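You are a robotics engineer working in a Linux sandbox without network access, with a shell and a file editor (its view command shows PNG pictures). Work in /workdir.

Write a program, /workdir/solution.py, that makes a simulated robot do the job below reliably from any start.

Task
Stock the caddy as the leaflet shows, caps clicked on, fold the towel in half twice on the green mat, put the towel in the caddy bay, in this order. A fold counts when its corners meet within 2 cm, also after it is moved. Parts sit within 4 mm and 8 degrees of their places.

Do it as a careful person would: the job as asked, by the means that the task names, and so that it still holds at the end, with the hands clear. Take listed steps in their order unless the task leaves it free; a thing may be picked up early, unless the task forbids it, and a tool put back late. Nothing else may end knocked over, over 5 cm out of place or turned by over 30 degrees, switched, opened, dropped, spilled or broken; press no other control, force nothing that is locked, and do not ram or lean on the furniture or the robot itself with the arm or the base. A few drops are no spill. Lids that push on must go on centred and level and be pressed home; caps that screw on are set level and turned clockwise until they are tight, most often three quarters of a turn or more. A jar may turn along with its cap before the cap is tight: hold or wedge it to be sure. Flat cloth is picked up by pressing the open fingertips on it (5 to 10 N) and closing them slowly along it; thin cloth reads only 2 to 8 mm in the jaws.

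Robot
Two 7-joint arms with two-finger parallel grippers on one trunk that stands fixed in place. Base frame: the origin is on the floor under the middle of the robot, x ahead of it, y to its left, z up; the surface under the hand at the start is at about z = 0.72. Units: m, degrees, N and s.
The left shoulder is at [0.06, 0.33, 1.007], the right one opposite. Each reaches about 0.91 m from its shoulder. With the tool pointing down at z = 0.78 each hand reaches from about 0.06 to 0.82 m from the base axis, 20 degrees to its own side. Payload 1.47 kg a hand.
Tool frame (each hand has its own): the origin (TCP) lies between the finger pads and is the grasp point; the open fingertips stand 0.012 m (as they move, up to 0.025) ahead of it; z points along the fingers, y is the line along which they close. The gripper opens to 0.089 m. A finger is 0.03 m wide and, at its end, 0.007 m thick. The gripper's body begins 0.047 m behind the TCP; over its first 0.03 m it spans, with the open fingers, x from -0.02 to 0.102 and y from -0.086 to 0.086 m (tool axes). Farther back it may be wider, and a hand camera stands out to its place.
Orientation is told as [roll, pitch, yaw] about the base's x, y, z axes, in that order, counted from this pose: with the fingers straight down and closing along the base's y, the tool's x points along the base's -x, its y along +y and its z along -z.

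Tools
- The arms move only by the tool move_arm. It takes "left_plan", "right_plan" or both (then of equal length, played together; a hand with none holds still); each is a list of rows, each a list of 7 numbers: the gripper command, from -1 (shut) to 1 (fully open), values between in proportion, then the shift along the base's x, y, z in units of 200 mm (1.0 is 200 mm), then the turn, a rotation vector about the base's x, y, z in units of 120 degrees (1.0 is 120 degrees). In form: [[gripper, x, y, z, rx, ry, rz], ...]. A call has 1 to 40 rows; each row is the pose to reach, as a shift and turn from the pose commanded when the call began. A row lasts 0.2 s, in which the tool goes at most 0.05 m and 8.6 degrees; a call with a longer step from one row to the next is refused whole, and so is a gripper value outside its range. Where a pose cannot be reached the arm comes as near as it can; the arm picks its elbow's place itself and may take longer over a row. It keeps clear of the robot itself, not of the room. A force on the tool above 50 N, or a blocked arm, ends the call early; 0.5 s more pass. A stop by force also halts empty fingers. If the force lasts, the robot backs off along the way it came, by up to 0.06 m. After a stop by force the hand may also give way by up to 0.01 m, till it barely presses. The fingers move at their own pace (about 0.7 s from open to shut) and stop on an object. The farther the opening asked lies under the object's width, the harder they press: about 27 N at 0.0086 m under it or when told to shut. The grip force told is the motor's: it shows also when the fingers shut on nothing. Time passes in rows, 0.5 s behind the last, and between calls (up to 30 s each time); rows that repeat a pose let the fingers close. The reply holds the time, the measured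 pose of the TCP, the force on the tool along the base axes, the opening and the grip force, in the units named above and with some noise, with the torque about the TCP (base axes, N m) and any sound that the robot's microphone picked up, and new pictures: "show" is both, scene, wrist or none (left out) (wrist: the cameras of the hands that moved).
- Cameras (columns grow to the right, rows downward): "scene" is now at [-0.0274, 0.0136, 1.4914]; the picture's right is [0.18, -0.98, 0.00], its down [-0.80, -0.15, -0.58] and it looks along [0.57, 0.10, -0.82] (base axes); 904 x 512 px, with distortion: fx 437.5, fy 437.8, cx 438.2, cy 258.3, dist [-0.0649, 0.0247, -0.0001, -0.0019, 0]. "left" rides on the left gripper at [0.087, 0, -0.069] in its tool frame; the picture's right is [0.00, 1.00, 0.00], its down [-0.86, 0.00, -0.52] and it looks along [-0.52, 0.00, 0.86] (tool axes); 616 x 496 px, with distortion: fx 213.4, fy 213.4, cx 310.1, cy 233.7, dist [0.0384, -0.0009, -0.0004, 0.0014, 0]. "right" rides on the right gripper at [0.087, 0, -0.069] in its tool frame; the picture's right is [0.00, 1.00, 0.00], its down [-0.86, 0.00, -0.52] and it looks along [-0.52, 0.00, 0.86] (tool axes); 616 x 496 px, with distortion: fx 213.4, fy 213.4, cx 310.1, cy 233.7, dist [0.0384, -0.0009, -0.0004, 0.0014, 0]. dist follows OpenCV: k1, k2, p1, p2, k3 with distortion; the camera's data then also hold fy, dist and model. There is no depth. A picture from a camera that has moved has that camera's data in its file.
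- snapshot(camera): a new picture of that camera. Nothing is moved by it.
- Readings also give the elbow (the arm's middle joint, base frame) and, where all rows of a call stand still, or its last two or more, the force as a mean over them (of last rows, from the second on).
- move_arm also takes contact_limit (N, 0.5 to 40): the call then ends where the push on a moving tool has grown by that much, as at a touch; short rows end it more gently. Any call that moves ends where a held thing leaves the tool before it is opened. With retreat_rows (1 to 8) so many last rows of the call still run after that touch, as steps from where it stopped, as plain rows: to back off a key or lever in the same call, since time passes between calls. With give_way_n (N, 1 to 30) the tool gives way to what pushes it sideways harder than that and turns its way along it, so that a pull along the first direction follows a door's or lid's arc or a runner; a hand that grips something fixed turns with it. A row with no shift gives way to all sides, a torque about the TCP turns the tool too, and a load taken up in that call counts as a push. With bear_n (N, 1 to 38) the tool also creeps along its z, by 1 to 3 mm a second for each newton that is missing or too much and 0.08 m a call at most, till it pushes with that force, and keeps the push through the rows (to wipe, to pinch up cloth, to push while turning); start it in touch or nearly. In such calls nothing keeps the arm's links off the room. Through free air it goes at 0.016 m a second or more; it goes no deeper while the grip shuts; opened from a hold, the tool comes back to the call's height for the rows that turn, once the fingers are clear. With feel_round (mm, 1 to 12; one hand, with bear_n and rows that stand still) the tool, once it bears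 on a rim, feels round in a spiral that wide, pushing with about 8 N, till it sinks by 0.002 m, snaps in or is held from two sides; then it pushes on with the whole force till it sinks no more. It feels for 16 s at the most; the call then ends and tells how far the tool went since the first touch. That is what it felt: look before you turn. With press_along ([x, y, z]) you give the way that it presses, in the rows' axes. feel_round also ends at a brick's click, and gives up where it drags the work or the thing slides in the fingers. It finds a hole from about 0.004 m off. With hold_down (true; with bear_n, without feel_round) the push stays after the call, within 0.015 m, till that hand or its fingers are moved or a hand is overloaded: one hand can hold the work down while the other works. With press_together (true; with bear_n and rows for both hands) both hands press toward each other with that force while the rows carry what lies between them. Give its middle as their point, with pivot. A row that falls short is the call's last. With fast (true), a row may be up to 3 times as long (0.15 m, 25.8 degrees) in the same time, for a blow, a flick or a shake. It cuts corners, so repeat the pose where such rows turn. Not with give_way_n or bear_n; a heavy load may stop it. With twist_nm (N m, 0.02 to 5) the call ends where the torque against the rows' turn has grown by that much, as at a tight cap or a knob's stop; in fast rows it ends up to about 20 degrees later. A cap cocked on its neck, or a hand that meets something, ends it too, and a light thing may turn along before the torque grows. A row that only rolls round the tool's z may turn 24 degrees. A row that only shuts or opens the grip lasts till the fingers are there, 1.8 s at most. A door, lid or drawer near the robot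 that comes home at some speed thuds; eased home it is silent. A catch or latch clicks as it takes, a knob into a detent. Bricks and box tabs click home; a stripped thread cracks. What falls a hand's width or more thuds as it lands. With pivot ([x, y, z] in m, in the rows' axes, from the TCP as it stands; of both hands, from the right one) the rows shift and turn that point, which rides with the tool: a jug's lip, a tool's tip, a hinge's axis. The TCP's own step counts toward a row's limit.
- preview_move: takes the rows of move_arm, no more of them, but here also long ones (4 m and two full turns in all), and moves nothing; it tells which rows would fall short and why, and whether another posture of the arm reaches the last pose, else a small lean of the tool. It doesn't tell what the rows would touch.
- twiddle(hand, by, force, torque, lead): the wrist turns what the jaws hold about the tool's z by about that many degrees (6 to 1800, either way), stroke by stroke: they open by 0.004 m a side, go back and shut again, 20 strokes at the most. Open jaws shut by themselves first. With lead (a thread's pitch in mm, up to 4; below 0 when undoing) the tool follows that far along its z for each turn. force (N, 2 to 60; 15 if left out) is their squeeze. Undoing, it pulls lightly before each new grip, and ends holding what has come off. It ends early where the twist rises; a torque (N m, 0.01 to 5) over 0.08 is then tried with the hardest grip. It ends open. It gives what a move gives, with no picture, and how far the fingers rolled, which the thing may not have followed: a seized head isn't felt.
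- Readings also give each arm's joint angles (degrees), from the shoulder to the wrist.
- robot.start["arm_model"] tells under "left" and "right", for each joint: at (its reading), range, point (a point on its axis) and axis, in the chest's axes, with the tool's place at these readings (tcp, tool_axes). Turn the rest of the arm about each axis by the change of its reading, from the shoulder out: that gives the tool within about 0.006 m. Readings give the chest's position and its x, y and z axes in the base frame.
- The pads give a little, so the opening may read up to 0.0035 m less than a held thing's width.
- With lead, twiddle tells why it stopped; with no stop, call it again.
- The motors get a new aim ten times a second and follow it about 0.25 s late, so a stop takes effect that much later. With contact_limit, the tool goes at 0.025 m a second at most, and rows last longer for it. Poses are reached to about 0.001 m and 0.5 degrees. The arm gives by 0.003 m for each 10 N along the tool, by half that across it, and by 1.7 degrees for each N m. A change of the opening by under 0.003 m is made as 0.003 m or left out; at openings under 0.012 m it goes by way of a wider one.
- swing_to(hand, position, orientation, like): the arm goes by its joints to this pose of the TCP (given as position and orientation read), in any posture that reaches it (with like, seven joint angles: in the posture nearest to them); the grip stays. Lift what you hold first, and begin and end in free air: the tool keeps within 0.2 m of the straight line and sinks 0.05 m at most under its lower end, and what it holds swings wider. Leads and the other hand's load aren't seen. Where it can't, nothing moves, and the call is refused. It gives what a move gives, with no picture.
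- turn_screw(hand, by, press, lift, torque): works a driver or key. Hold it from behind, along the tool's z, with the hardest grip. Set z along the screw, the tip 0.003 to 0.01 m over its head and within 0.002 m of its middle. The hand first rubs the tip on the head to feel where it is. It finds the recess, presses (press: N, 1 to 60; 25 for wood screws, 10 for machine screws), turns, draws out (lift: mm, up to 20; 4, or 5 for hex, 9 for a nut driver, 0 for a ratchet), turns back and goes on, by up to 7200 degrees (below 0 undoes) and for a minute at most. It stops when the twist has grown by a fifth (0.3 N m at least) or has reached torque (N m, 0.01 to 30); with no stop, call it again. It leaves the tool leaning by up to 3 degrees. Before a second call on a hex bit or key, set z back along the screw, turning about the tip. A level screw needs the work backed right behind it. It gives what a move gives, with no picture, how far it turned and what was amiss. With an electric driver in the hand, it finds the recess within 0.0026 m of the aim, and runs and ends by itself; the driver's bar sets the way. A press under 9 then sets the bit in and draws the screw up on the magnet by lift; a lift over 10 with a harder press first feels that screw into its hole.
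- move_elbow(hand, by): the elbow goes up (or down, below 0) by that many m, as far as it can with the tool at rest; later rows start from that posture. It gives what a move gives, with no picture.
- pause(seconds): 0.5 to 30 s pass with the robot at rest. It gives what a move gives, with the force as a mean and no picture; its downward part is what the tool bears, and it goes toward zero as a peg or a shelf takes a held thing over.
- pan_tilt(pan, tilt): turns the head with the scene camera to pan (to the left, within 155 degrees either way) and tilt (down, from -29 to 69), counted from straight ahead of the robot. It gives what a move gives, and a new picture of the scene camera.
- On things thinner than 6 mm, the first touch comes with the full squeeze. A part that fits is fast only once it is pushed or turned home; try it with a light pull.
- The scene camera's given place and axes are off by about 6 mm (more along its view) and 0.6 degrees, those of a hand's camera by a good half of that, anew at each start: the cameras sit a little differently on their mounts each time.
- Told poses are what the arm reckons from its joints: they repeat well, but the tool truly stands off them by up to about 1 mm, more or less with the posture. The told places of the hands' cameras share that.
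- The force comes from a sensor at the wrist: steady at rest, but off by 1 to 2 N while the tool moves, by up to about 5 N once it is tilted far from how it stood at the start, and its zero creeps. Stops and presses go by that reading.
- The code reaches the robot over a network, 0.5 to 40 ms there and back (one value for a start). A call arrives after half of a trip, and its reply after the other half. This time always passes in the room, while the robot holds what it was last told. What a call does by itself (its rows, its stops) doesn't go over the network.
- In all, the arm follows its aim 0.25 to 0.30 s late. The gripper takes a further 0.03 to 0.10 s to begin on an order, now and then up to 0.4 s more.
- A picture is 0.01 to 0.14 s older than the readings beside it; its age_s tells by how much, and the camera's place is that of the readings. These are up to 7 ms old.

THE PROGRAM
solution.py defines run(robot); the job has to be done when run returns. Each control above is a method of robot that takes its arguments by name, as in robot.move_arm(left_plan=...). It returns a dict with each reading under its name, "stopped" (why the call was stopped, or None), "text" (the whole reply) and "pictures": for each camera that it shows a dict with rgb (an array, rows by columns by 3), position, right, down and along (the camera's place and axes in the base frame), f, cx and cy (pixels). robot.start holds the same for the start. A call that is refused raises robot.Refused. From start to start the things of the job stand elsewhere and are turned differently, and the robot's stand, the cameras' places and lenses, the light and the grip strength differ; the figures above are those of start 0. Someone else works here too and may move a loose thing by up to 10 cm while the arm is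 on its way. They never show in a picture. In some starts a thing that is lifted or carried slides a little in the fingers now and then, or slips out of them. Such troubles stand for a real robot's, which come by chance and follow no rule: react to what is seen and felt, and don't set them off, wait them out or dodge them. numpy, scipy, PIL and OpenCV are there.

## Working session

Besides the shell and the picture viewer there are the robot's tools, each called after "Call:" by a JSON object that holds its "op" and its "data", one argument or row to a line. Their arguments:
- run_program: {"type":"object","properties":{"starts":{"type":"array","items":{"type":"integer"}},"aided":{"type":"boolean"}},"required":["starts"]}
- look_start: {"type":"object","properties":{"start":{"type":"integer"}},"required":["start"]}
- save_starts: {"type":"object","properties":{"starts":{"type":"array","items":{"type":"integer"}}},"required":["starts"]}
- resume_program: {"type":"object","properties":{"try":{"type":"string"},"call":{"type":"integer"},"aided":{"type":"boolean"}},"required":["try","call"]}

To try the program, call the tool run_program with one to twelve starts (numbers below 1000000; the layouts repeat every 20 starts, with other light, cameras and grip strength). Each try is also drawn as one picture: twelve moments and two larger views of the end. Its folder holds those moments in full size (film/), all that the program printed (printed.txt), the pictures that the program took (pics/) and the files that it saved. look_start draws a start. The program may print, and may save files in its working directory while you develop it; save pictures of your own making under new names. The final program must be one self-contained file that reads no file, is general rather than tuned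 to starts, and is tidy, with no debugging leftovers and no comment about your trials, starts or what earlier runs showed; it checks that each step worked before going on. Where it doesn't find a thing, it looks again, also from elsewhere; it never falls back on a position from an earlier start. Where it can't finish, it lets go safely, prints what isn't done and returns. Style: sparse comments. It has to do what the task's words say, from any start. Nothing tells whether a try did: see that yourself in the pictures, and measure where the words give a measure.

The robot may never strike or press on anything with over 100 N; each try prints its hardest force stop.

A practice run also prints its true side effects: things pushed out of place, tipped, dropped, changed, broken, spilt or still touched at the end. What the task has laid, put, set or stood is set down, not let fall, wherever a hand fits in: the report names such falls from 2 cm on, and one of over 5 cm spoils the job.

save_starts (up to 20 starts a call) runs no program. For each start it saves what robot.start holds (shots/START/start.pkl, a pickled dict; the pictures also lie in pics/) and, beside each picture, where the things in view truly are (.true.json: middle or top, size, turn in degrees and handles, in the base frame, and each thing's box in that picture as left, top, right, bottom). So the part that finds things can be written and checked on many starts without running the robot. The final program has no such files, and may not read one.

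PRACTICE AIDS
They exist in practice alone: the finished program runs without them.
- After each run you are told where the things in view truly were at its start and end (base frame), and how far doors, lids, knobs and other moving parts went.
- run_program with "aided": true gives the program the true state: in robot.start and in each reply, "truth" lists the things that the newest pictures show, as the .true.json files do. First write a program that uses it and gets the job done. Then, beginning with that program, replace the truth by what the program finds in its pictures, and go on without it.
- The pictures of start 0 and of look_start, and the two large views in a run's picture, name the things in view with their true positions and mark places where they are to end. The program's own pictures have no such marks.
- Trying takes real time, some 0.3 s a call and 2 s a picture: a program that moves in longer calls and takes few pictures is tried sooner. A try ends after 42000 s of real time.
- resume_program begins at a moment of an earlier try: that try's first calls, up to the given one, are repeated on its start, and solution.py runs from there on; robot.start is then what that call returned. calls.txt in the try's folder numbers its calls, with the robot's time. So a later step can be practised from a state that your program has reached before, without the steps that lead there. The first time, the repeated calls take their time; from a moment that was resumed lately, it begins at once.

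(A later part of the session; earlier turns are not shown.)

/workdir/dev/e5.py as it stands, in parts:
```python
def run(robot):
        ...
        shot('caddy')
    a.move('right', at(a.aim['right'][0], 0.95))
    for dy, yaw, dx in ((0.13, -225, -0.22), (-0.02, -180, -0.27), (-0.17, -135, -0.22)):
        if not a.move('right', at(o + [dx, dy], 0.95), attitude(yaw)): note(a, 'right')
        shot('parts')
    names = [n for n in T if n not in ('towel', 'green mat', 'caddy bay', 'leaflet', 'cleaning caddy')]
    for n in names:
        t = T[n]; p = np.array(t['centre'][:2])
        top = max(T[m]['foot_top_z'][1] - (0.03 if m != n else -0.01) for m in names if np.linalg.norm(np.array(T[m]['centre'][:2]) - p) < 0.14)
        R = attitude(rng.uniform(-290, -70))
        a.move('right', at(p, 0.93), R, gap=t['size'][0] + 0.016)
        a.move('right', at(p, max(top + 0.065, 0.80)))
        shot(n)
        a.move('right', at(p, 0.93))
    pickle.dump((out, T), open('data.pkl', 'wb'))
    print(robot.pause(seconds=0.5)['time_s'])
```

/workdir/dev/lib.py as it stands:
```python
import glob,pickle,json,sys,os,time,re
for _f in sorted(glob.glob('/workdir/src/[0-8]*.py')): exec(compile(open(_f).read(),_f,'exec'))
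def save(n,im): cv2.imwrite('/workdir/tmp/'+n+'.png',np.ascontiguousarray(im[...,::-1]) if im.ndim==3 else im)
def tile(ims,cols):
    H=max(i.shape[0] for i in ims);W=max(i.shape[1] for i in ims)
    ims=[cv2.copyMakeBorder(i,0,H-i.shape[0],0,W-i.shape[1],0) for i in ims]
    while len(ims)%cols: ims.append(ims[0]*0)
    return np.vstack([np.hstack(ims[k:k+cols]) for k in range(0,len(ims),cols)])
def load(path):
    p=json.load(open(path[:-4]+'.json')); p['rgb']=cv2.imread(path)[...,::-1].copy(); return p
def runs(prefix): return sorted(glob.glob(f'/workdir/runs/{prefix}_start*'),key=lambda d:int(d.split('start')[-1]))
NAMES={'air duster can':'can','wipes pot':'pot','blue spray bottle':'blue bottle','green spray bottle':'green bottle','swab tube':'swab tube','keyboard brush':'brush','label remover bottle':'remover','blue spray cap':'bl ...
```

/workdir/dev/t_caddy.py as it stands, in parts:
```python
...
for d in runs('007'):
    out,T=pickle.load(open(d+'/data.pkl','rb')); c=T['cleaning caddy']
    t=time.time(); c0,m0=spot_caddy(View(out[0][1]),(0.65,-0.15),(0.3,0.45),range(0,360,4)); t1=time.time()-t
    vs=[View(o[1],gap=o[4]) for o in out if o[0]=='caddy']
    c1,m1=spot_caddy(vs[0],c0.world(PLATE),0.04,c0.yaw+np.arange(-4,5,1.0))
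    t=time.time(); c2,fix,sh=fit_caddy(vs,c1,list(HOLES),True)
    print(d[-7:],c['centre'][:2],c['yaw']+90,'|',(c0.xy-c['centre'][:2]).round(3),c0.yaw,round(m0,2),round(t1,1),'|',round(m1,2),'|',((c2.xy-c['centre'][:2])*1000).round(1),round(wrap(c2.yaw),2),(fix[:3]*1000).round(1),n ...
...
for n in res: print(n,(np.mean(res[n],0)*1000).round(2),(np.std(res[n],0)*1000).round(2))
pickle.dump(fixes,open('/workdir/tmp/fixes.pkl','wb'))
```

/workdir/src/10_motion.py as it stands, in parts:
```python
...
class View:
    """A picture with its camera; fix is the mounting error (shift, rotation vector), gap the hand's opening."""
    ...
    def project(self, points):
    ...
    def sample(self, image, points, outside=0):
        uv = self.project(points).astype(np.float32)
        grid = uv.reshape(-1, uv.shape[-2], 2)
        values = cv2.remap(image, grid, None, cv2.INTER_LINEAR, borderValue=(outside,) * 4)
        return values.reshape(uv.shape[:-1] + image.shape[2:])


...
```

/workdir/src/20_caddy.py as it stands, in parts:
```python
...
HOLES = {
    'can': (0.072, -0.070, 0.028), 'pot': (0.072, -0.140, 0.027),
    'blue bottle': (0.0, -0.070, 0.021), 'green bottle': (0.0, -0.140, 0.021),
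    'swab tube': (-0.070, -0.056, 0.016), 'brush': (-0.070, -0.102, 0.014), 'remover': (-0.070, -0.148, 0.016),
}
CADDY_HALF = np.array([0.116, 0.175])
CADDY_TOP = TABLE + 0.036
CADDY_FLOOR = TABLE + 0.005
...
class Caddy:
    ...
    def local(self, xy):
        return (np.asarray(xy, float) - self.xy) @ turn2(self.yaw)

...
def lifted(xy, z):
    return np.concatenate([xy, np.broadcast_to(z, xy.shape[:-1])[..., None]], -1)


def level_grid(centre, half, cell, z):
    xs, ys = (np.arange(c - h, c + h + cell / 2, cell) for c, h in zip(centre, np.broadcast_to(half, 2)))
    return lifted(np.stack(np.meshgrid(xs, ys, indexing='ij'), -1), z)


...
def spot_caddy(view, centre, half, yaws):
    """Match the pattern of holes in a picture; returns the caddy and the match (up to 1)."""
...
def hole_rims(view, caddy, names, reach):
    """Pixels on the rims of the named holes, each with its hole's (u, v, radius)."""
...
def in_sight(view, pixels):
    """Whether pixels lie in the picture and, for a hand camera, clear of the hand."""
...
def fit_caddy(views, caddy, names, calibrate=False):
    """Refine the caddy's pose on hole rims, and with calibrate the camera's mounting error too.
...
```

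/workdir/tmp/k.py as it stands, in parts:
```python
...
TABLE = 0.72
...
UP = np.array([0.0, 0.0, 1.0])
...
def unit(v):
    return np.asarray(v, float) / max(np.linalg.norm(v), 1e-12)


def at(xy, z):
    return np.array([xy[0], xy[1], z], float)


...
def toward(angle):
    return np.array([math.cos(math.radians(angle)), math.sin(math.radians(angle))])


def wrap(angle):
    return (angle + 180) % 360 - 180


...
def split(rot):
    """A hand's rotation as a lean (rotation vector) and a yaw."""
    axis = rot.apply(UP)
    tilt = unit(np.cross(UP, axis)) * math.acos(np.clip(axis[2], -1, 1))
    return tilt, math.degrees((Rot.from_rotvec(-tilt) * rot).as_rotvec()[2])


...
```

View /workdir/tmp/a.png

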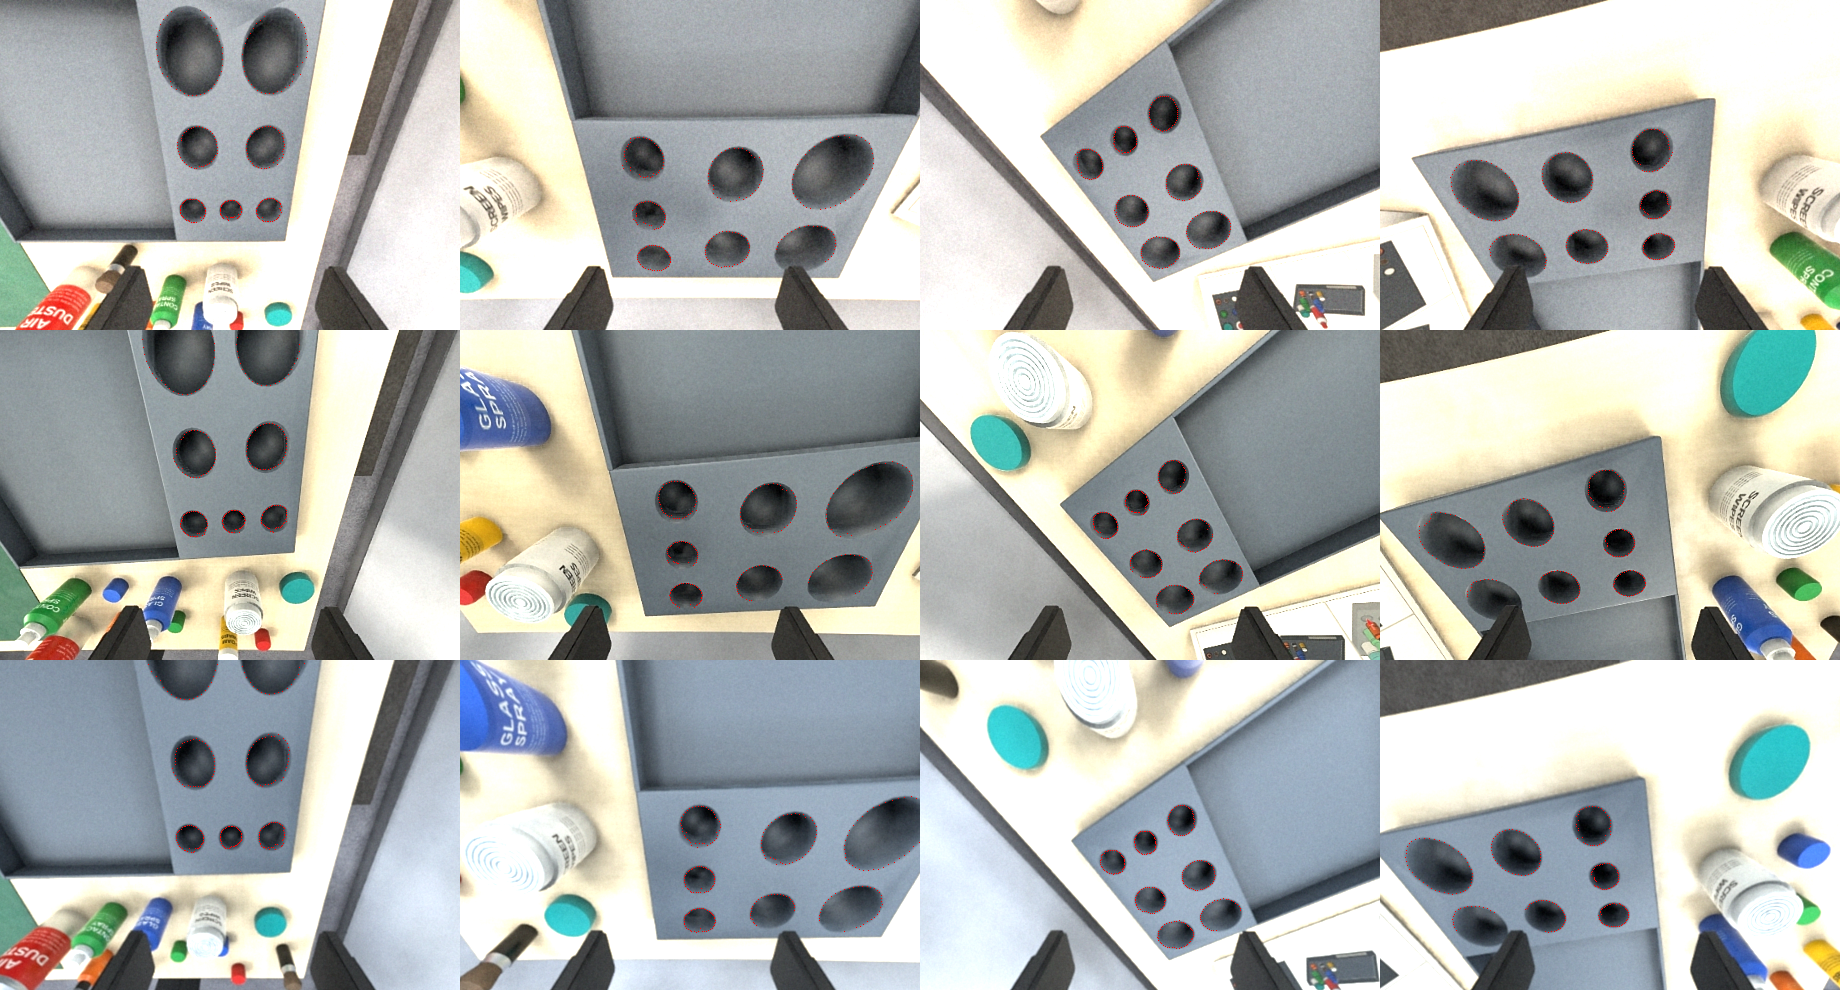

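```bash
cd /workdir/dev && python3 - <<'EOF'
import re
s=open('/workdir/src/20_caddy.py').read()
a=s.index("    'can': (0.072"); b=s.index("}\nCADDY_HALF")
s=s[:a]+"""    'can': (0.0722, -0.0692, 0.0277), 'pot': (0.0722, -0.1397, 0.0267),
    'blue bottle': (0.0, -0.0692, 0.0207), 'green bottle': (0.0, -0.1397, 0.0207),
    'swab tube': (-0.0703, -0.0568, 0.0155), 'brush': (-0.0703, -0.1031, 0.0135), 'remover': (-0.0703, -0.1495, 0.0155),
"""+s[b:]
open('/workdir/src/20_caddy.py','w').write(s)
s=open('t_caddy.py').read()
s=s.replace("    c1,m1=spot","    extra=[View(o[1],gap=o[4]) for o in out[5:]]\n    c1,m1=spot").replace("c1,m1=spot_caddy(vs[0]","c1,m1=spot_caddy(vs[2]")
s=s.replace("    t=time.time(); c2,fix,sh=fit_caddy(vs,c1,list(HOLES),True)","    vs+=[v for v in extra if len(hole_rims(v,c1,list(HOLES),0.008)[0])>60]\n    t=time.time(); c2,fix,sh=fit_caddy(vs,c1,list(HOLES),True); print(len(vs),end=' ')")
open('t_caddy.py','w').write(s)
EOF
python3 t_caddy.py; cat > t3.py <<'EOF'
from lib import *
fixes=pickle.load(open('/workdir/tmp/fixes.pkl','rb')); ims=[]
for full,n in NAMES.items():
    c=[]
    for d in runs('007'):
        out,T=pickle.load(open(d+'/data.pkl','rb')); t=T[full]; p=np.array(t['centre'][:2]); top=t['foot_top_z'][1]
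        for o in out[1:]:
            v=View(o[1],fixes[d][0],o[4]); w=v.pos[:2]-p
            if not in_sight(v,v.project([at(p,0.72),at(p,top+0.015)])).all(): continue
            others=[np.array(T[m]['centre'][:2])-p for m in NAMES if m!=full and T[m]['size'][2]>0.03]
            if any(0<q@unit(w)<min(np.linalg.norm(w),0.15) and abs(q[0]*unit(w)[1]-q[1]*unit(w)[0])<0.04 for q in others): continue
            el=math.atan2(v.pos[2]-top,np.linalg.norm(w)); dist=np.linalg.norm(v.pos-at(p,top))
            c.append((dist/math.cos(el)**2,v,p,top))
    c.sort(key=lambda e:e[0]); _,v,p,top=c[0]
    s=unit(v.pos[:2]-p); s=np.array([-s[1],s[0]])
    Z,W=np.meshgrid(np.arange(0.90,0.70,-0.00025),np.arange(-0.035,0.035,0.00025),indexing='ij')
    im=v.sample(v.rgb,lifted(p+W[...,None]*s,Z))
    im[::40,::4]=(255,0,255); im[::4,20::40]=(255,0,255)
    cv2.putText(im,f'{n} {math.degrees(math.atan2(v.pos[2]-top,np.linalg.norm(v.pos[:2]-p))):.0f}',(3,15),0,0.5,(255,255,0),2)
    for z in range(0,170,20): cv2.putText(im,str(z),(0,720-z*4),0,0.4,(0,255,255),1)
    ims.append(im if top>0.76 else im[500:])
save('a',np.hstack(ims[:7])); save('b',np.hstack(ims[7:]))
EOF
python3 t3.py
```

```text
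10 _start0 [0.64, -0.042] -1.0 | [-0.018  0.   ] 0.0 0.88 0.7 | 0.81 | [0.4 0.3] -0.48 [-2.8  0.5  3.2] [ 0.27  0.07 -0.08] 0.5 0.7
10 _start4 [0.712, -0.107] 0.0 | [-0.008  0.005] 0.0 0.9 0.8 | 0.85 | [ 0.8 -0.9] 0.1 [-1.7  4.5  0.5] [0.14 0.06 0.03] 0.59 0.6
11 _start6 [0.735, -0.253] 4.0 | [ 0.006 -0.007] 4.0 0.89 0.7 | 0.86 | [-0.8  1.2] 4.48 [ 0.9 -2.5 -0.7] [0.53 0.28 0.44] 0.36 0.7
8 _start9 [0.631, -0.169] 178.0 | [-0.004  0.011] 176.0 0.91 0.7 | 0.82 | [ 0.2 -0.1] 178.25 [ 0.4 -1.7  8.1] [ 0.36 -0.08 -0.03] 0.6 0.5
9 start10 [0.755, -0.104] 1.0 | [-0.016  0.01 ] 4.0 0.9 0.7 | 0.86 | [-0.6 -0.2] 1.59 [-0.6  1.4 -4.8] [0.13 0.12 0.2 ] 0.39 0.6
12 start13 [0.634, -0.146] -4.0 | [0.003 0.01 ] 356.0 0.91 0.7 | 0.87 | [-0.5  0.7] -4.26 [ 3.3 -3.6  3.1] [ 0.1  -0.25  0.43] 0.44 0.7
12 start17 [0.645, -0.307] 1.0 | [0.017 0.003] 0.0 0.9 0.7 | 0.84 | [ 0.4 -0.4] 1.27 [-0.   1.1 -4.1] [ 0.42 -0.01 -0.37] 0.5 0.7
6 start19 [0.647, -0.253] 1.0 | [0.011 0.005] 0.0 0.88 0.7 | 0.83 | [-0.1 -0.2] 0.89 [ 2.9 -5.6 -3.1] [ 0.07 -0.1  -0.19] 0.63 0.4
can [ 71.99 -69.34  27.65] [0.2  0.12 0.14]
pot [  71.82 -139.59   26.63] [0.21 0.13 0.14]
blue bottle [-5.000e-02 -6.921e+01  2.065e+01] [0.09 0.07 0.12]
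green bottle [-1.0000e-01 -1.3945e+02  2.0660e+01] [0.09 0.1  0.12]
swab tube [-70.09 -57.09  15.5 ] [0.1  0.09 0.14]
brush [ -70.17 -103.17   13.46] [0.13 0.07 0.15]
remover [ -70.19 -149.34   15.54] [0.12 0.15 0.1 ]
```

View /workdir/tmp/a.png

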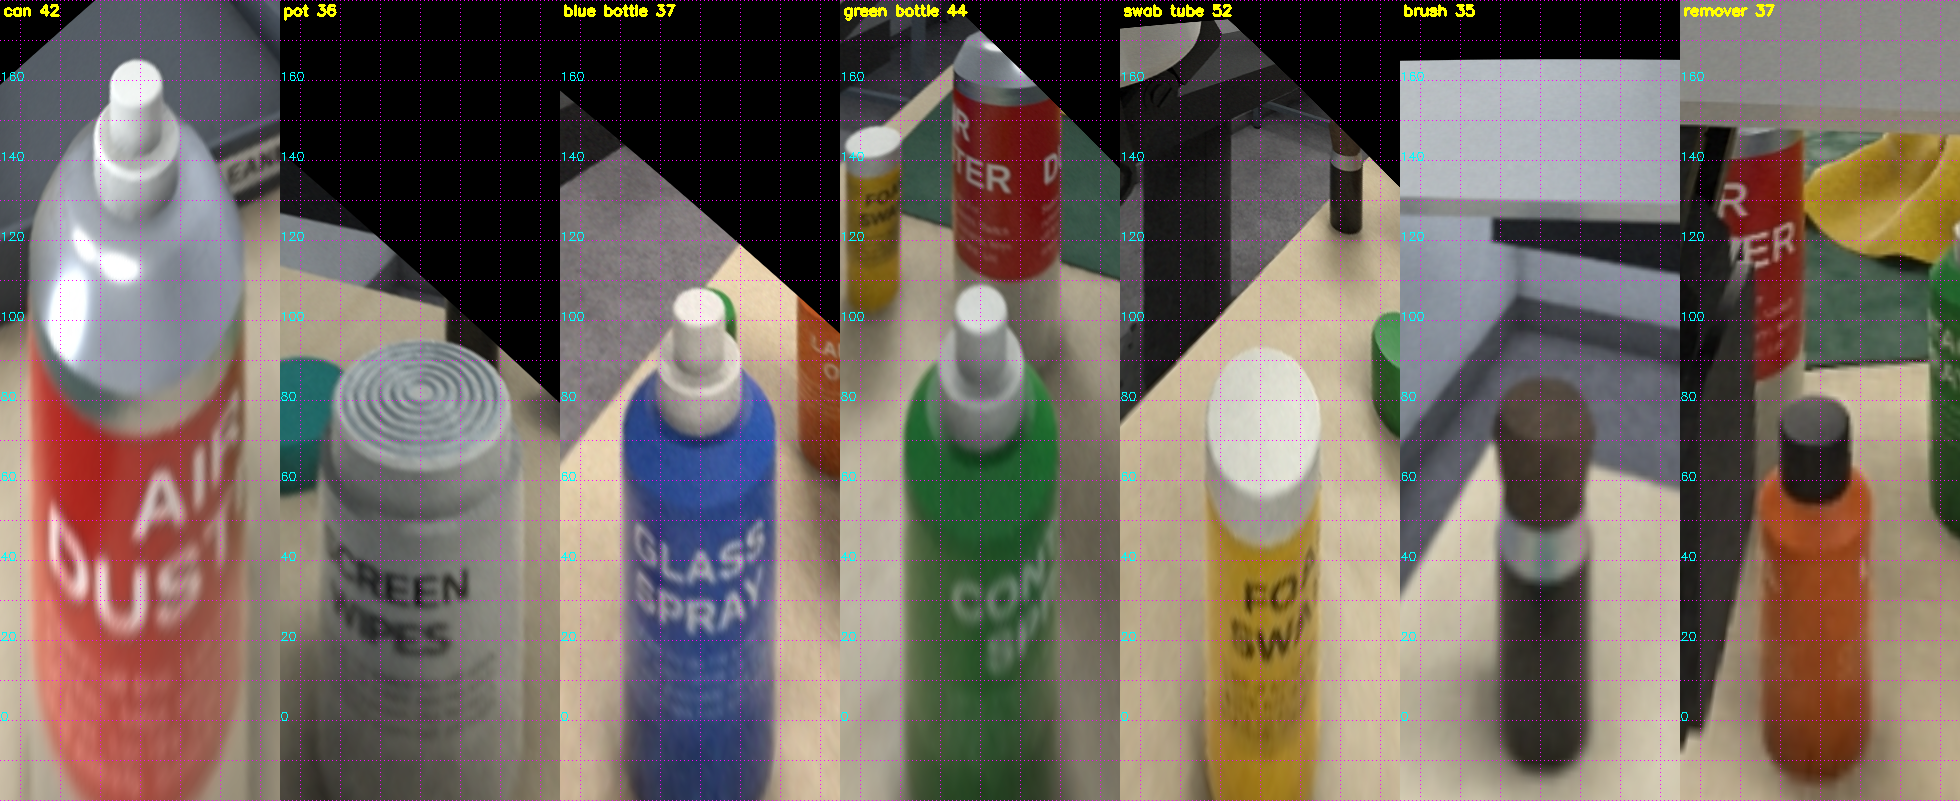

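```bash
cd /workdir
python3 - <<'EOF'
s=open('/workdir/src/20_caddy.py').read()
s=s.replace("(0.0722, -0.0692, 0.0277), 'pot': (0.0722, -0.1397, 0.0267)","(0.072, -0.0693, 0.0277), 'pot': (0.072, -0.1395, 0.0267)").replace("(0.0, -0.1397","(0.0, -0.1395").replace("(0.0, -0.0692","(0.0, -0.0693").replace("-0.0703, -0.0568","-0.0701, -0.0571").replace("-0.0703, -0.1031","-0.0701, -0.1032").replace("-0.0703, -0.1495","-0.0701, -0.1493")
open('/workdir/src/20_caddy.py','w').write(s)
EOF
cat > src/30_parts.py <<'EOF'

# ---------------------------------------------------------------- the parts

COLOURS = ('red', 'orange', 'yellow', 'green', 'teal', 'blue', 'white', 'dark', 'wood', 'metal')
HUES = {'red': (358, 11, 0.3), 'orange': (20, 7, 0.62), 'yellow': (46, 8, 0.58), 'green': (127, 19, 0.33),
        'teal': (180, 14, 0.35), 'blue': (222, 15, 0.42)}
WOOD = np.array([0.86, 0.78, 0.62])


class Shape:
    """A round part: outline points (height, radius in mm) with the colour from each point to the next."""

    def __init__(self, mass, *outline):
        self.mass = mass
        self.z, self.r = (np.array([point[k] for point in outline]) / 1000 for k in (0, 1))
        self.colours = [COLOURS.index(point[2]) for point in outline]
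        self.height, self.radius = self.z[-1], self.r.max()

    def radius_at(self, z):
        return np.interp(z, self.z + np.arange(len(self.z)) * 1e-7, self.r)


def spray_bottle(colour):
    return Shape(0.05, (0, 19, colour), (72, 19, colour), (82, 11, 'white'), (82, 10.5, 'white'), (92, 10.5, 'white'),
                 (92, 6.5, 'white'), (104, 6.5, 'white'))


def plain_cap(colour, height=27, radius=13.3):
    return Shape(0.005, (0, radius, colour), (height, radius, colour))


SHAPES = {
    'can': Shape(0.1, (0, 26, 'metal'), (40, 26, 'red'), (112, 26, 'metal'), (122, 26, 'metal'), (133, 19, 'metal'),
                 (140, 10.5, 'white'), (149, 10.5, 'white'), (149, 6.5, 'white'), (161, 6.5, 'white')),
    'blue bottle': spray_bottle('blue'),
    'green bottle': spray_bottle('green'),
    'pot': Shape(0.05, (0, 25, 'white'), (68, 25, 'white'), (72, 22, 'white'), (82, 22, 'white')),
    'remover': Shape(0.03, (0, 14, 'orange'), (55, 14, 'orange'), (61, 9, 'dark'), (75, 9, 'dark')),
    'swab tube': Shape(0.02, (0, 14, 'yellow'), (65, 14, 'white'), (65, 14.3, 'white'), (78, 14.3, 'white')),
    'brush': Shape(0.02, (0, 11.7, 'dark'), (45, 11.7, 'metal'), (57, 11.7, 'dark'), (57, 10, 'dark'), (76, 12.7, 'dark'),
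                   (80, 11, 'dark')),
    'lid': plain_cap('teal', 17, 25),
    'red cap': plain_cap('red'),
    'blue cap': plain_cap('blue'),
    'green cap': plain_cap('green'),
}


class Body:
    """A part at a pose: the middle of its foot and the direction of its axis."""

    def __init__(self, name, foot, axis=UP):
        self.name, self.shape = name, SHAPES[name]
        self.foot, self.axis = np.array(foot, float), unit(axis)

    def point(self, height):
        return self.foot + self.axis * height

    def frame(self, eye):
        """Axes (toward the eye, across, along) and the eye's distance from and along the axis."""
        offset = eye - self.foot
        along = offset @ self.axis
        out = offset - along * self.axis + 1e-6 * np.cross(self.axis, [0.3, 0.5, 0.7])
        return np.array([unit(out), np.cross(self.axis, unit(out)), self.axis]), np.linalg.norm(out), along


def ramp(value, low, high):
    return np.clip((value - low) / (high - low), 0, 1)


def balanced(view, wood_points):
    """The picture scaled so that the table top, seen at most of the given points, has a fixed colour."""
    image = cv2.GaussianBlur(view.rgb.astype(np.float32), (0, 0), 0.7) + 1
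    pixels = view.project(wood_points)
    seen = view.sample(image, wood_points)[in_sight(view, pixels)]
    seen = seen[(seen[:, 0] > 0.9 * seen[:, 2]) & (seen[:, 2] > 0.5 * seen[:, 0]) & (seen[:, 0] > 0.9 * seen[:, 1])]
    if len(seen) < 30:
        return image / 255
    bright = seen.sum(1)
    wood = np.median(seen[bright > 0.85 * np.percentile(bright, 85)], 0)
    return image * (WOOD / wood).astype(np.float32)


def paint(view, wood_points):
    """Add to a view how much each pixel looks like each colour, and its edge tensor."""
    image = balanced(view, wood_points)
    hue, sat, val = cv2.split(cv2.cvtColor(image, cv2.COLOR_RGB2HSV))
    maps = {name: ramp(np.abs(wrap(hue - mean)), width + 5, width - 2) * ramp(sat, least - 0.08, least + 0.05)
            * ramp(val, 0.06, 0.12) for name, (mean, width, least) in HUES.items()}
    warm = np.abs(wrap(hue - 35)) < 25
    maps['white'] = np.where(warm, ramp(sat, 0.2, 0.13), ramp(sat, 0.26, 0.18)) * ramp(val, 0.36, 0.5)
    maps['dark'] = ramp(val, 0.5, 0.4) * np.where(warm, ramp(sat, 0.6, 0.5), ramp(sat, 0.3, 0.18))
    maps['wood'] = warm * ramp(sat, 0.13, 0.2) * ramp(sat, 0.52, 0.44) * ramp(val, 0.4, 0.5)
    maps['metal'] = ramp(sat, 0.5, 0.35)
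    view.maps = np.dstack([maps[name] for name in COLOURS]).astype(np.float32)
    root = np.sqrt(image)
    dx, dy = (cv2.Sobel(root, cv2.CV_32F, *order, scale=1 / 8) for order in ((1, 0), (0, 1)))
    view.edges = np.dstack([(dx * dx).sum(2), (dx * dy).sum(2), (dy * dy).sum(2)])
    return view


def draw(view, body, labels, first):
    """Paint a body into a label picture, with first + its colours' numbers."""
    shape = body.shape
    axes, _, along = body.frame(view.pos)
    ring = np.array([toward(a) for a in range(0, 360, 10)]) @ axes[:2]
    rings = [np.round(view.project(body.point(z) + r * ring) * 16).astype(np.int32) for z, r in zip(shape.z, shape.r)]
    for k in sorted(range(len(rings) - 1), key=lambda k: -abs(shape.z[k:k + 2].mean() - along)):
        cv2.fillConvexPoly(labels, cv2.convexHull(np.vstack(rings[k:k + 2])), first + shape.colours[k], shift=4)


def silhouette(view, body, others):
    """Label picture: 1 + colour on the body, 100 and more where others hide it."""
    labels = np.zeros(view.rgb.shape[:2], np.uint8)
    draw(view, body, labels, 1)
    for other in others:
        if (np.linalg.norm(other.foot[:2] - view.pos[:2]) < np.linalg.norm(body.foot[:2] - view.pos[:2])
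                or other.foot[2] > body.foot[2] + 0.02):
            if ((np.array([other.foot, other.point(other.shape.height)]) - view.pos) @ view.axes[2]).min() > 0.03:
                draw(view, other, labels, 100)
    return labels


def outline(view, body, others):
    """Visible points on a body's outline and colour borders, with their normals in the picture."""
    shape = body.shape
    axes, out, along = body.frame(view.pos)
    points, tangents = [], []
    for z, r in zip(shape.z, shape.r):
        for angle in np.linspace(0, 360, int(2 * math.pi * r / 0.002), endpoint=False):
            points.append([*(r * toward(angle)), z])
            tangents.append([*toward(angle + 90), 0])
    for z in np.arange(0.001, shape.height, 0.002):
        r = shape.radius_at(z)
        slope = (shape.radius_at(z + 1e-5) - r) / 1e-5
        cosine = (r + slope * (along - z)) / out
        for side in (-1, 1) if abs(cosine) < 1 else ():
            way = toward(side * math.degrees(math.acos(cosine)))
            points.append([*(r * way), z])
            tangents.append([*(slope * way), 1])
    points = body.foot + np.array(points) @ axes
    pixels = view.project(points)
    run = view.project(points + 1e-4 * np.array(tangents) @ axes) - pixels
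    normals = run[:, ::-1] * [1, -1] / np.maximum(np.linalg.norm(run, axis=1), 1e-9)[:, None]
    keep = in_sight(view, pixels)
    points, pixels, normals = points[keep], pixels[keep], normals[keep]
    labels = silhouette(view, body, others)
    one, two = (labels[tuple(np.round(pixels + side * normals).astype(int).T[::-1])] for side in (-1.8, 1.8))
    keep = (one != two) & (np.maximum(one, two) < 100)
    return points[keep], normals[keep]


def edge_fit(views, body, others, shifts, turns=None):
    """Of the body's poses after small shifts (and turns about its middle), the one that lies best on edges."""
    turns = np.zeros_like(shifts) if turns is None else turns
    middle = body.point(body.shape.height / 2)
    total, count = np.zeros(len(shifts)), 0
    for view in views:
        points, normals = outline(view, body, others)
        if len(points) < 10:
            continue
        tensor = view.sample(view.edges, points + shifts[:, None] + np.cross(turns[:, None], points - middle))
        x, y = normals.T
        across = tensor[..., 0] * x * x + 2 * tensor[..., 1] * x * y + tensor[..., 2] * y * y
        strength = np.sqrt(np.maximum(1.5 * across - 0.5 * (tensor[..., 0] + tensor[..., 2]), 0))
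        total += (strength / (strength + 0.06)).sum(1)
        count += len(points)
    if not count:
        return body, 0.0
    best = total.argmax()
    turn = Rot.from_rotvec(turns[best])
    return Body(body.name, middle + shifts[best] + turn.apply(body.foot - middle), turn.apply(body.axis)), total[best] / count


def settle(views, body, others, reach):
    """Fit an upright body sideways."""
    quality = 0.0
    for half, step in ((reach, 0.001), (0.0012, 0.0002)):
        body, quality = edge_fit(views, body, others, level_grid((0, 0), half, step, 0).reshape(-1, 3))
    return body, quality


def likeness(views, body, others):
    """How well the colours on and around a body agree with it (up to 1), and on how many pixels."""
    total = weight = pixels = 0
    for view in views:
        if (body.foot - view.pos) @ view.axes[2] < 0.03:
            continue
        labels = silhouette(view, body, others)
        own = ((labels > 0) & (labels < 100)).astype(np.uint8)
        rim = cv2.dilate(own, np.ones((7, 7), np.uint8)) & ~cv2.dilate(own, np.ones((3, 3), np.uint8)) & (labels == 0)
        inner, outer = (np.argwhere(mask) for mask in (own & (labels != 1 + COLOURS.index('metal')), rim))
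        inner, outer = (tuple(p[in_sight(view, p[:, ::-1])].T) for p in (inner, outer))
        if len(inner[0]) < 25 or len(outer[0]) < 10:
            continue
        colours = labels[inner].astype(int) - 1
        main = max(set(body.shape.colours) - {COLOURS.index('metal')}, key=lambda c: (colours == c).sum())
        size = math.sqrt(len(colours))
        total += size * (view.maps[(*inner, colours)].mean() - 0.8 * view.maps[outer][:, main].mean())
        weight += size
        pixels += len(colours)
    return total / max(weight, 1), pixels


def votes(views, name, spots):
    """Rough likeness of a part standing at each of many spots."""
    shape = SHAPES[name]
    probes = []
    for z in np.linspace(0.1, 0.9, 5) * shape.height:
        r, colour = shape.radius_at(z), shape.colours[np.searchsorted(shape.z, z) - 1]
        if COLOURS[colour] != 'metal':
            probes += [(*(r * toward(a)), z, colour, 1) for a in (-50, 0, 50)]
            probes += [(0, side * (r + 0.006), z, colour, -0.7) for side in (-1, 1)]
    top, colour = shape.r[-1], shape.colours[-1]
    probes += [(*(0.6 * top * toward(a)), shape.height, colour, 1) for a in range(0, 360, 72)]
    probes += [(*((top + 0.007) * toward(a)), shape.height, colour, -0.7) for a in (-90, -135, 180, 135, 90)]
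    probes += [(*((shape.r[0] + 0.007) * toward(a)), 0, COLOURS.index('wood'), 0.6) for a in (-90, -45, 0, 45, 90)]
    out, across, z, colours, weights = np.array(probes).T
    total, count = np.zeros(len(spots)), np.zeros(len(spots))
    for view in views:
        seen = in_sight(view, view.project(lifted(spots, TABLE + shape.height / 2)))
        if not seen.any():
            continue
        way = view.pos[:2] - spots[seen]
        way /= np.linalg.norm(way, axis=1)[:, None] + 1e-9
        points = lifted(spots[seen, None] + way[:, None] * out[:, None] + (way[:, ::-1] * [-1, 1])[:, None] * across[:, None],
                        TABLE + z)
        x, y = np.clip(np.round(view.project(points)), 0, np.array(view.rgb.shape[1::-1]) - 1).astype(int).transpose(2, 0, 1)
        total[seen] += view.maps[y, x, colours.astype(int)] @ weights / weights.clip(0).sum()
        count[seen] += 1
    return total / (count + 0.6)


def find_standing(views, name, spots, others):
    """The best place among spots for a part to stand beside the others, with its likeness."""
    for other in others:
        spots = spots[np.linalg.norm(spots - other.foot[:2], axis=1) > other.shape.radius + SHAPES[name].radius - 0.003]
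    score = votes(views, name, spots)
    best, best_likeness = None, -1.0
    for _ in range(4):
        if not len(spots) or score.max() < 0.12:
            break
        spot = spots[score.argmax()]
        score[np.linalg.norm(spots - spot, axis=1) < 0.02] = 0
        body, _ = settle(views, Body(name, at(spot, TABLE)), others, 0.007)
        like = likeness(views, body, others)[0]
        if like > best_likeness:
            best, best_likeness = body, like
    return best, best_likeness

EOF
cat > dev/t_parts.py <<'EOF'
from lib import *
fixes=pickle.load(open('/workdir/tmp/fixes.pkl','rb')); INV={v:k for k,v in NAMES.items()}
for d in runs('007'):
    out,T=pickle.load(open(d+'/data.pkl','rb')); fix,xy,yaw=fixes[d]; c=Caddy(*xy,yaw)
    grid=level_grid(((0.25+xy[0]+0.16)/2,xy[1]),((xy[0]+0.16-0.25)/2,0.35),0.005,TABLE)
    spots=grid.reshape(-1,3)[:,:2]; spots=spots[(np.abs(c.local(spots))>CADDY_HALF+0.008).any(1)]
    wood=level_grid(xy+[-0.05,0],(0.25,0.22),0.005,TABLE)
    t=time.time(); vs=[paint(View(o[1],fix,o[4]),wood) for o in out if o[0] in('caddy','parts')][3:]
    found={}; line=''
    for n in SHAPES:
        b,l=find_standing(vs,n,spots,list(found.values()))
        if b is None: line+=f' {n}:NONE'; continue
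        found[n]=b; e=np.linalg.norm(b.foot[:2]-T[INV[n]]['centre'][:2])*1000
        line+=f' {n[:7]}:{e:.1f}/{l:.2f}'
    print(d[-7:],round(time.time()-t,1),line); line=''
    for o in out[8:]:
        n=NAMES[o[0]]; v=paint(View(o[1],fix,o[4]),wood); oth=[b for m,b in found.items() if m!=n]
        b,q=settle([v],Body(n,at(T[o[0]]['centre'],TABLE)+[0.002,-0.003,0]),oth,0.007); l,px=likeness([v],b,oth)
        line+=f' {n[:7]}:{np.linalg.norm(b.foot[:2]-T[o[0]]["centre"][:2])*1000:.1f}/{q:.2f}/{l:.2f}'
    print('   close',line)
EOF
cd dev; python3 t_parts.py
```

```text
_start0 3.4  can:1.6/0.56 blue bo:1.1/0.59 green b:0.5/0.76 pot:0.4/0.74 remover:1.6/0.72 swab tu:1.5/0.71 brush:0.4/0.71 lid:4.8/0.70 red cap:0.5/0.66 blue ca:1.0/0.66 green c:1.8/0.72
   close  can:0.6/0.36/0.51 pot:0.4/0.45/0.63 blue bo:0.8/0.56/0.57 green b:0.4/0.51/0.57 swab tu:0.4/0.49/0.69 brush:1.2/0.60/0.79 remover:1.1/0.60/0.45 blue ca:0.4/0.60/0.68 green c:1.0/0.64/0.73 red cap:0.4/0.62/0.66 lid:1.1/0.52/0.74
_start4 3.7  can:0.6/0.56 blue bo:1.1/0.47 green b:0.5/0.67 pot:0.8/0.61 remover:1.2/0.70 swab tu:0.7/0.68 brush:0.6/0.72 lid:1.9/0.63 red cap:1.4/0.70 blue ca:5.4/0.42 green c:1.2/0.62
   close  can:0.6/0.39/0.44 pot:0.3/0.35/0.62 blue bo:0.8/0.56/0.56 green b:0.4/0.53/0.55 swab tu:0.2/0.47/0.73 brush:0.6/0.50/0.57 remover:1.0/0.55/0.51 blue ca:2.0/0.63/0.45 green c:0.9/0.60/0.66 red cap:1.0/0.65/0.70 lid:1.0/0.56/0.75
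_start6 3.6  can:4.2/0.67 blue bo:0.6/0.65 green b:1.9/0.61 pot:0.4/0.73 remover:1.1/0.75 swab tu:0.9/0.76 brush:1.6/0.60 lid:0.3/0.77 red cap:0.2/0.73 blue ca:1.8/0.70 green c:0.9/0.58
   close  can:2.0/0.46/0.44 pot:0.6/0.51/0.62 blue bo:0.3/0.58/0.56 green b:0.6/0.60/0.53 swab tu:0.9/0.46/0.78 brush:1.4/0.57/0.45 remover:0.7/0.55/0.65 blue ca:0.8/0.64/0.62 green c:1.3/0.65/0.61 red cap:1.3/0.65/0.72 lid:0.3/0.59/0.75
_start9 3.3  can:2.0/0.55 blue bo:0.7/0.60 green b:0.4/0.64 pot:0.7/0.64 remover:0.7/0.70 swab tu:1.5/0.58 brush:0.5/0.74 lid:2.1/0.73 red cap:1.3/0.82 blue ca:0.8/0.70 green c:0.5/0.68
   close  can:0.7/0.42/0.49 pot:1.7/0.44/0.62 blue bo:0.4/0.50/0.54 green b:0.4/0.52/0.59 swab tu:1.4/0.38/0.58 brush:0.0/0.54/0.58 remover:0.2/0.54/0.76 blue ca:0.2/0.59/0.60 green c:1.0/0.57/0.67 red cap:0.7/0.53/0.65 lid:0.7/0.49/0.63
start10 3.7  can:2.0/0.53 blue bo:0.7/0.66 green b:0.3/0.68 pot:1.0/0.68 remover:0.7/0.70 swab tu:1.5/0.70 brush:0.4/0.83 lid:0.5/0.75 red cap:0.9/0.76 blue ca:0.4/0.69 green c:1.1/0.66
   close  can:1.3/0.42/0.39 pot:1.3/0.43/0.70 blue bo:0.4/0.50/0.57 green b:1.0/0.53/0.58 swab tu:1.8/0.46/0.74 brush:0.6/0.51/0.64 remover:0.6/0.55/0.56 blue ca:1.0/0.55/0.29 green c:1.3/0.64/0.67 red cap:0.6/0.61/0.75 lid:0.4/0.57/0.75
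start13 3.4  can:2.7/0.58 blue bo:0.1/0.69 green b:0.3/0.53 pot:1.1/0.58 remover:1.2/0.75 swab tu:0.9/0.82 brush:1.1/0.67 lid:2.2/0.75 red cap:0.9/0.78 blue ca:0.5/0.66 green c:0.7/0.75
   close  can:1.8/0.41/0.43 pot:1.9/0.45/0.63 blue bo:0.3/0.54/0.57 green b:0.6/0.54/0.53 swab tu:1.2/0.46/0.79 brush:0.7/0.47/0.48 remover:1.3/0.56/0.66 blue ca:1.3/0.63/0.70 green c:0.4/0.61/0.69 red cap:1.1/0.62/0.78 lid:0.4/0.56/0.76
start17 3.5  can:1.2/0.56 blue bo:0.9/0.53 green b:0.9/0.61 pot:0.8/0.65 remover:0.3/0.71 swab tu:1.4/0.78 brush:0.5/0.69 lid:0.2/0.70 red cap:0.3/0.68 blue ca:0.6/0.73 green c:0.9/0.32
   close  can:1.0/0.43/0.41 pot:0.8/0.35/0.63 blue bo:0.6/0.57/0.55 green b:1.1/0.53/0.57 swab tu:0.4/0.49/0.72 brush:0.6/0.51/0.76 remover:0.3/0.52/0.62 blue ca:0.8/0.62/0.71 green c:1.6/0.59/0.46 red cap:1.2/0.60/0.73 lid:1.7/0.52/0.40
start19 3.4  can:2.2/0.50 blue bo:0.8/0.80 green b:0.2/0.65 pot:20.4/0.37 remover:0.6/0.76 swab tu:1.2/0.83 brush:1.0/0.84 lid:0.6/0.74 red cap:1.8/0.74 blue ca:0.7/0.46 green c:0.9/0.73
   close  can:0.6/0.41/0.44 pot:0.7/0.55/0.47 blue bo:0.2/0.57/0.58 green b:0.6/0.57/0.57 swab tu:0.4/0.52/0.55 brush:1.4/0.64/0.77 remover:0.8/0.59/0.57 blue ca:1.4/0.65/0.63 green c:2.0/0.67/0.68 red cap:1.5/0.64/0.73 lid:0.2/0.60/0.75
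```

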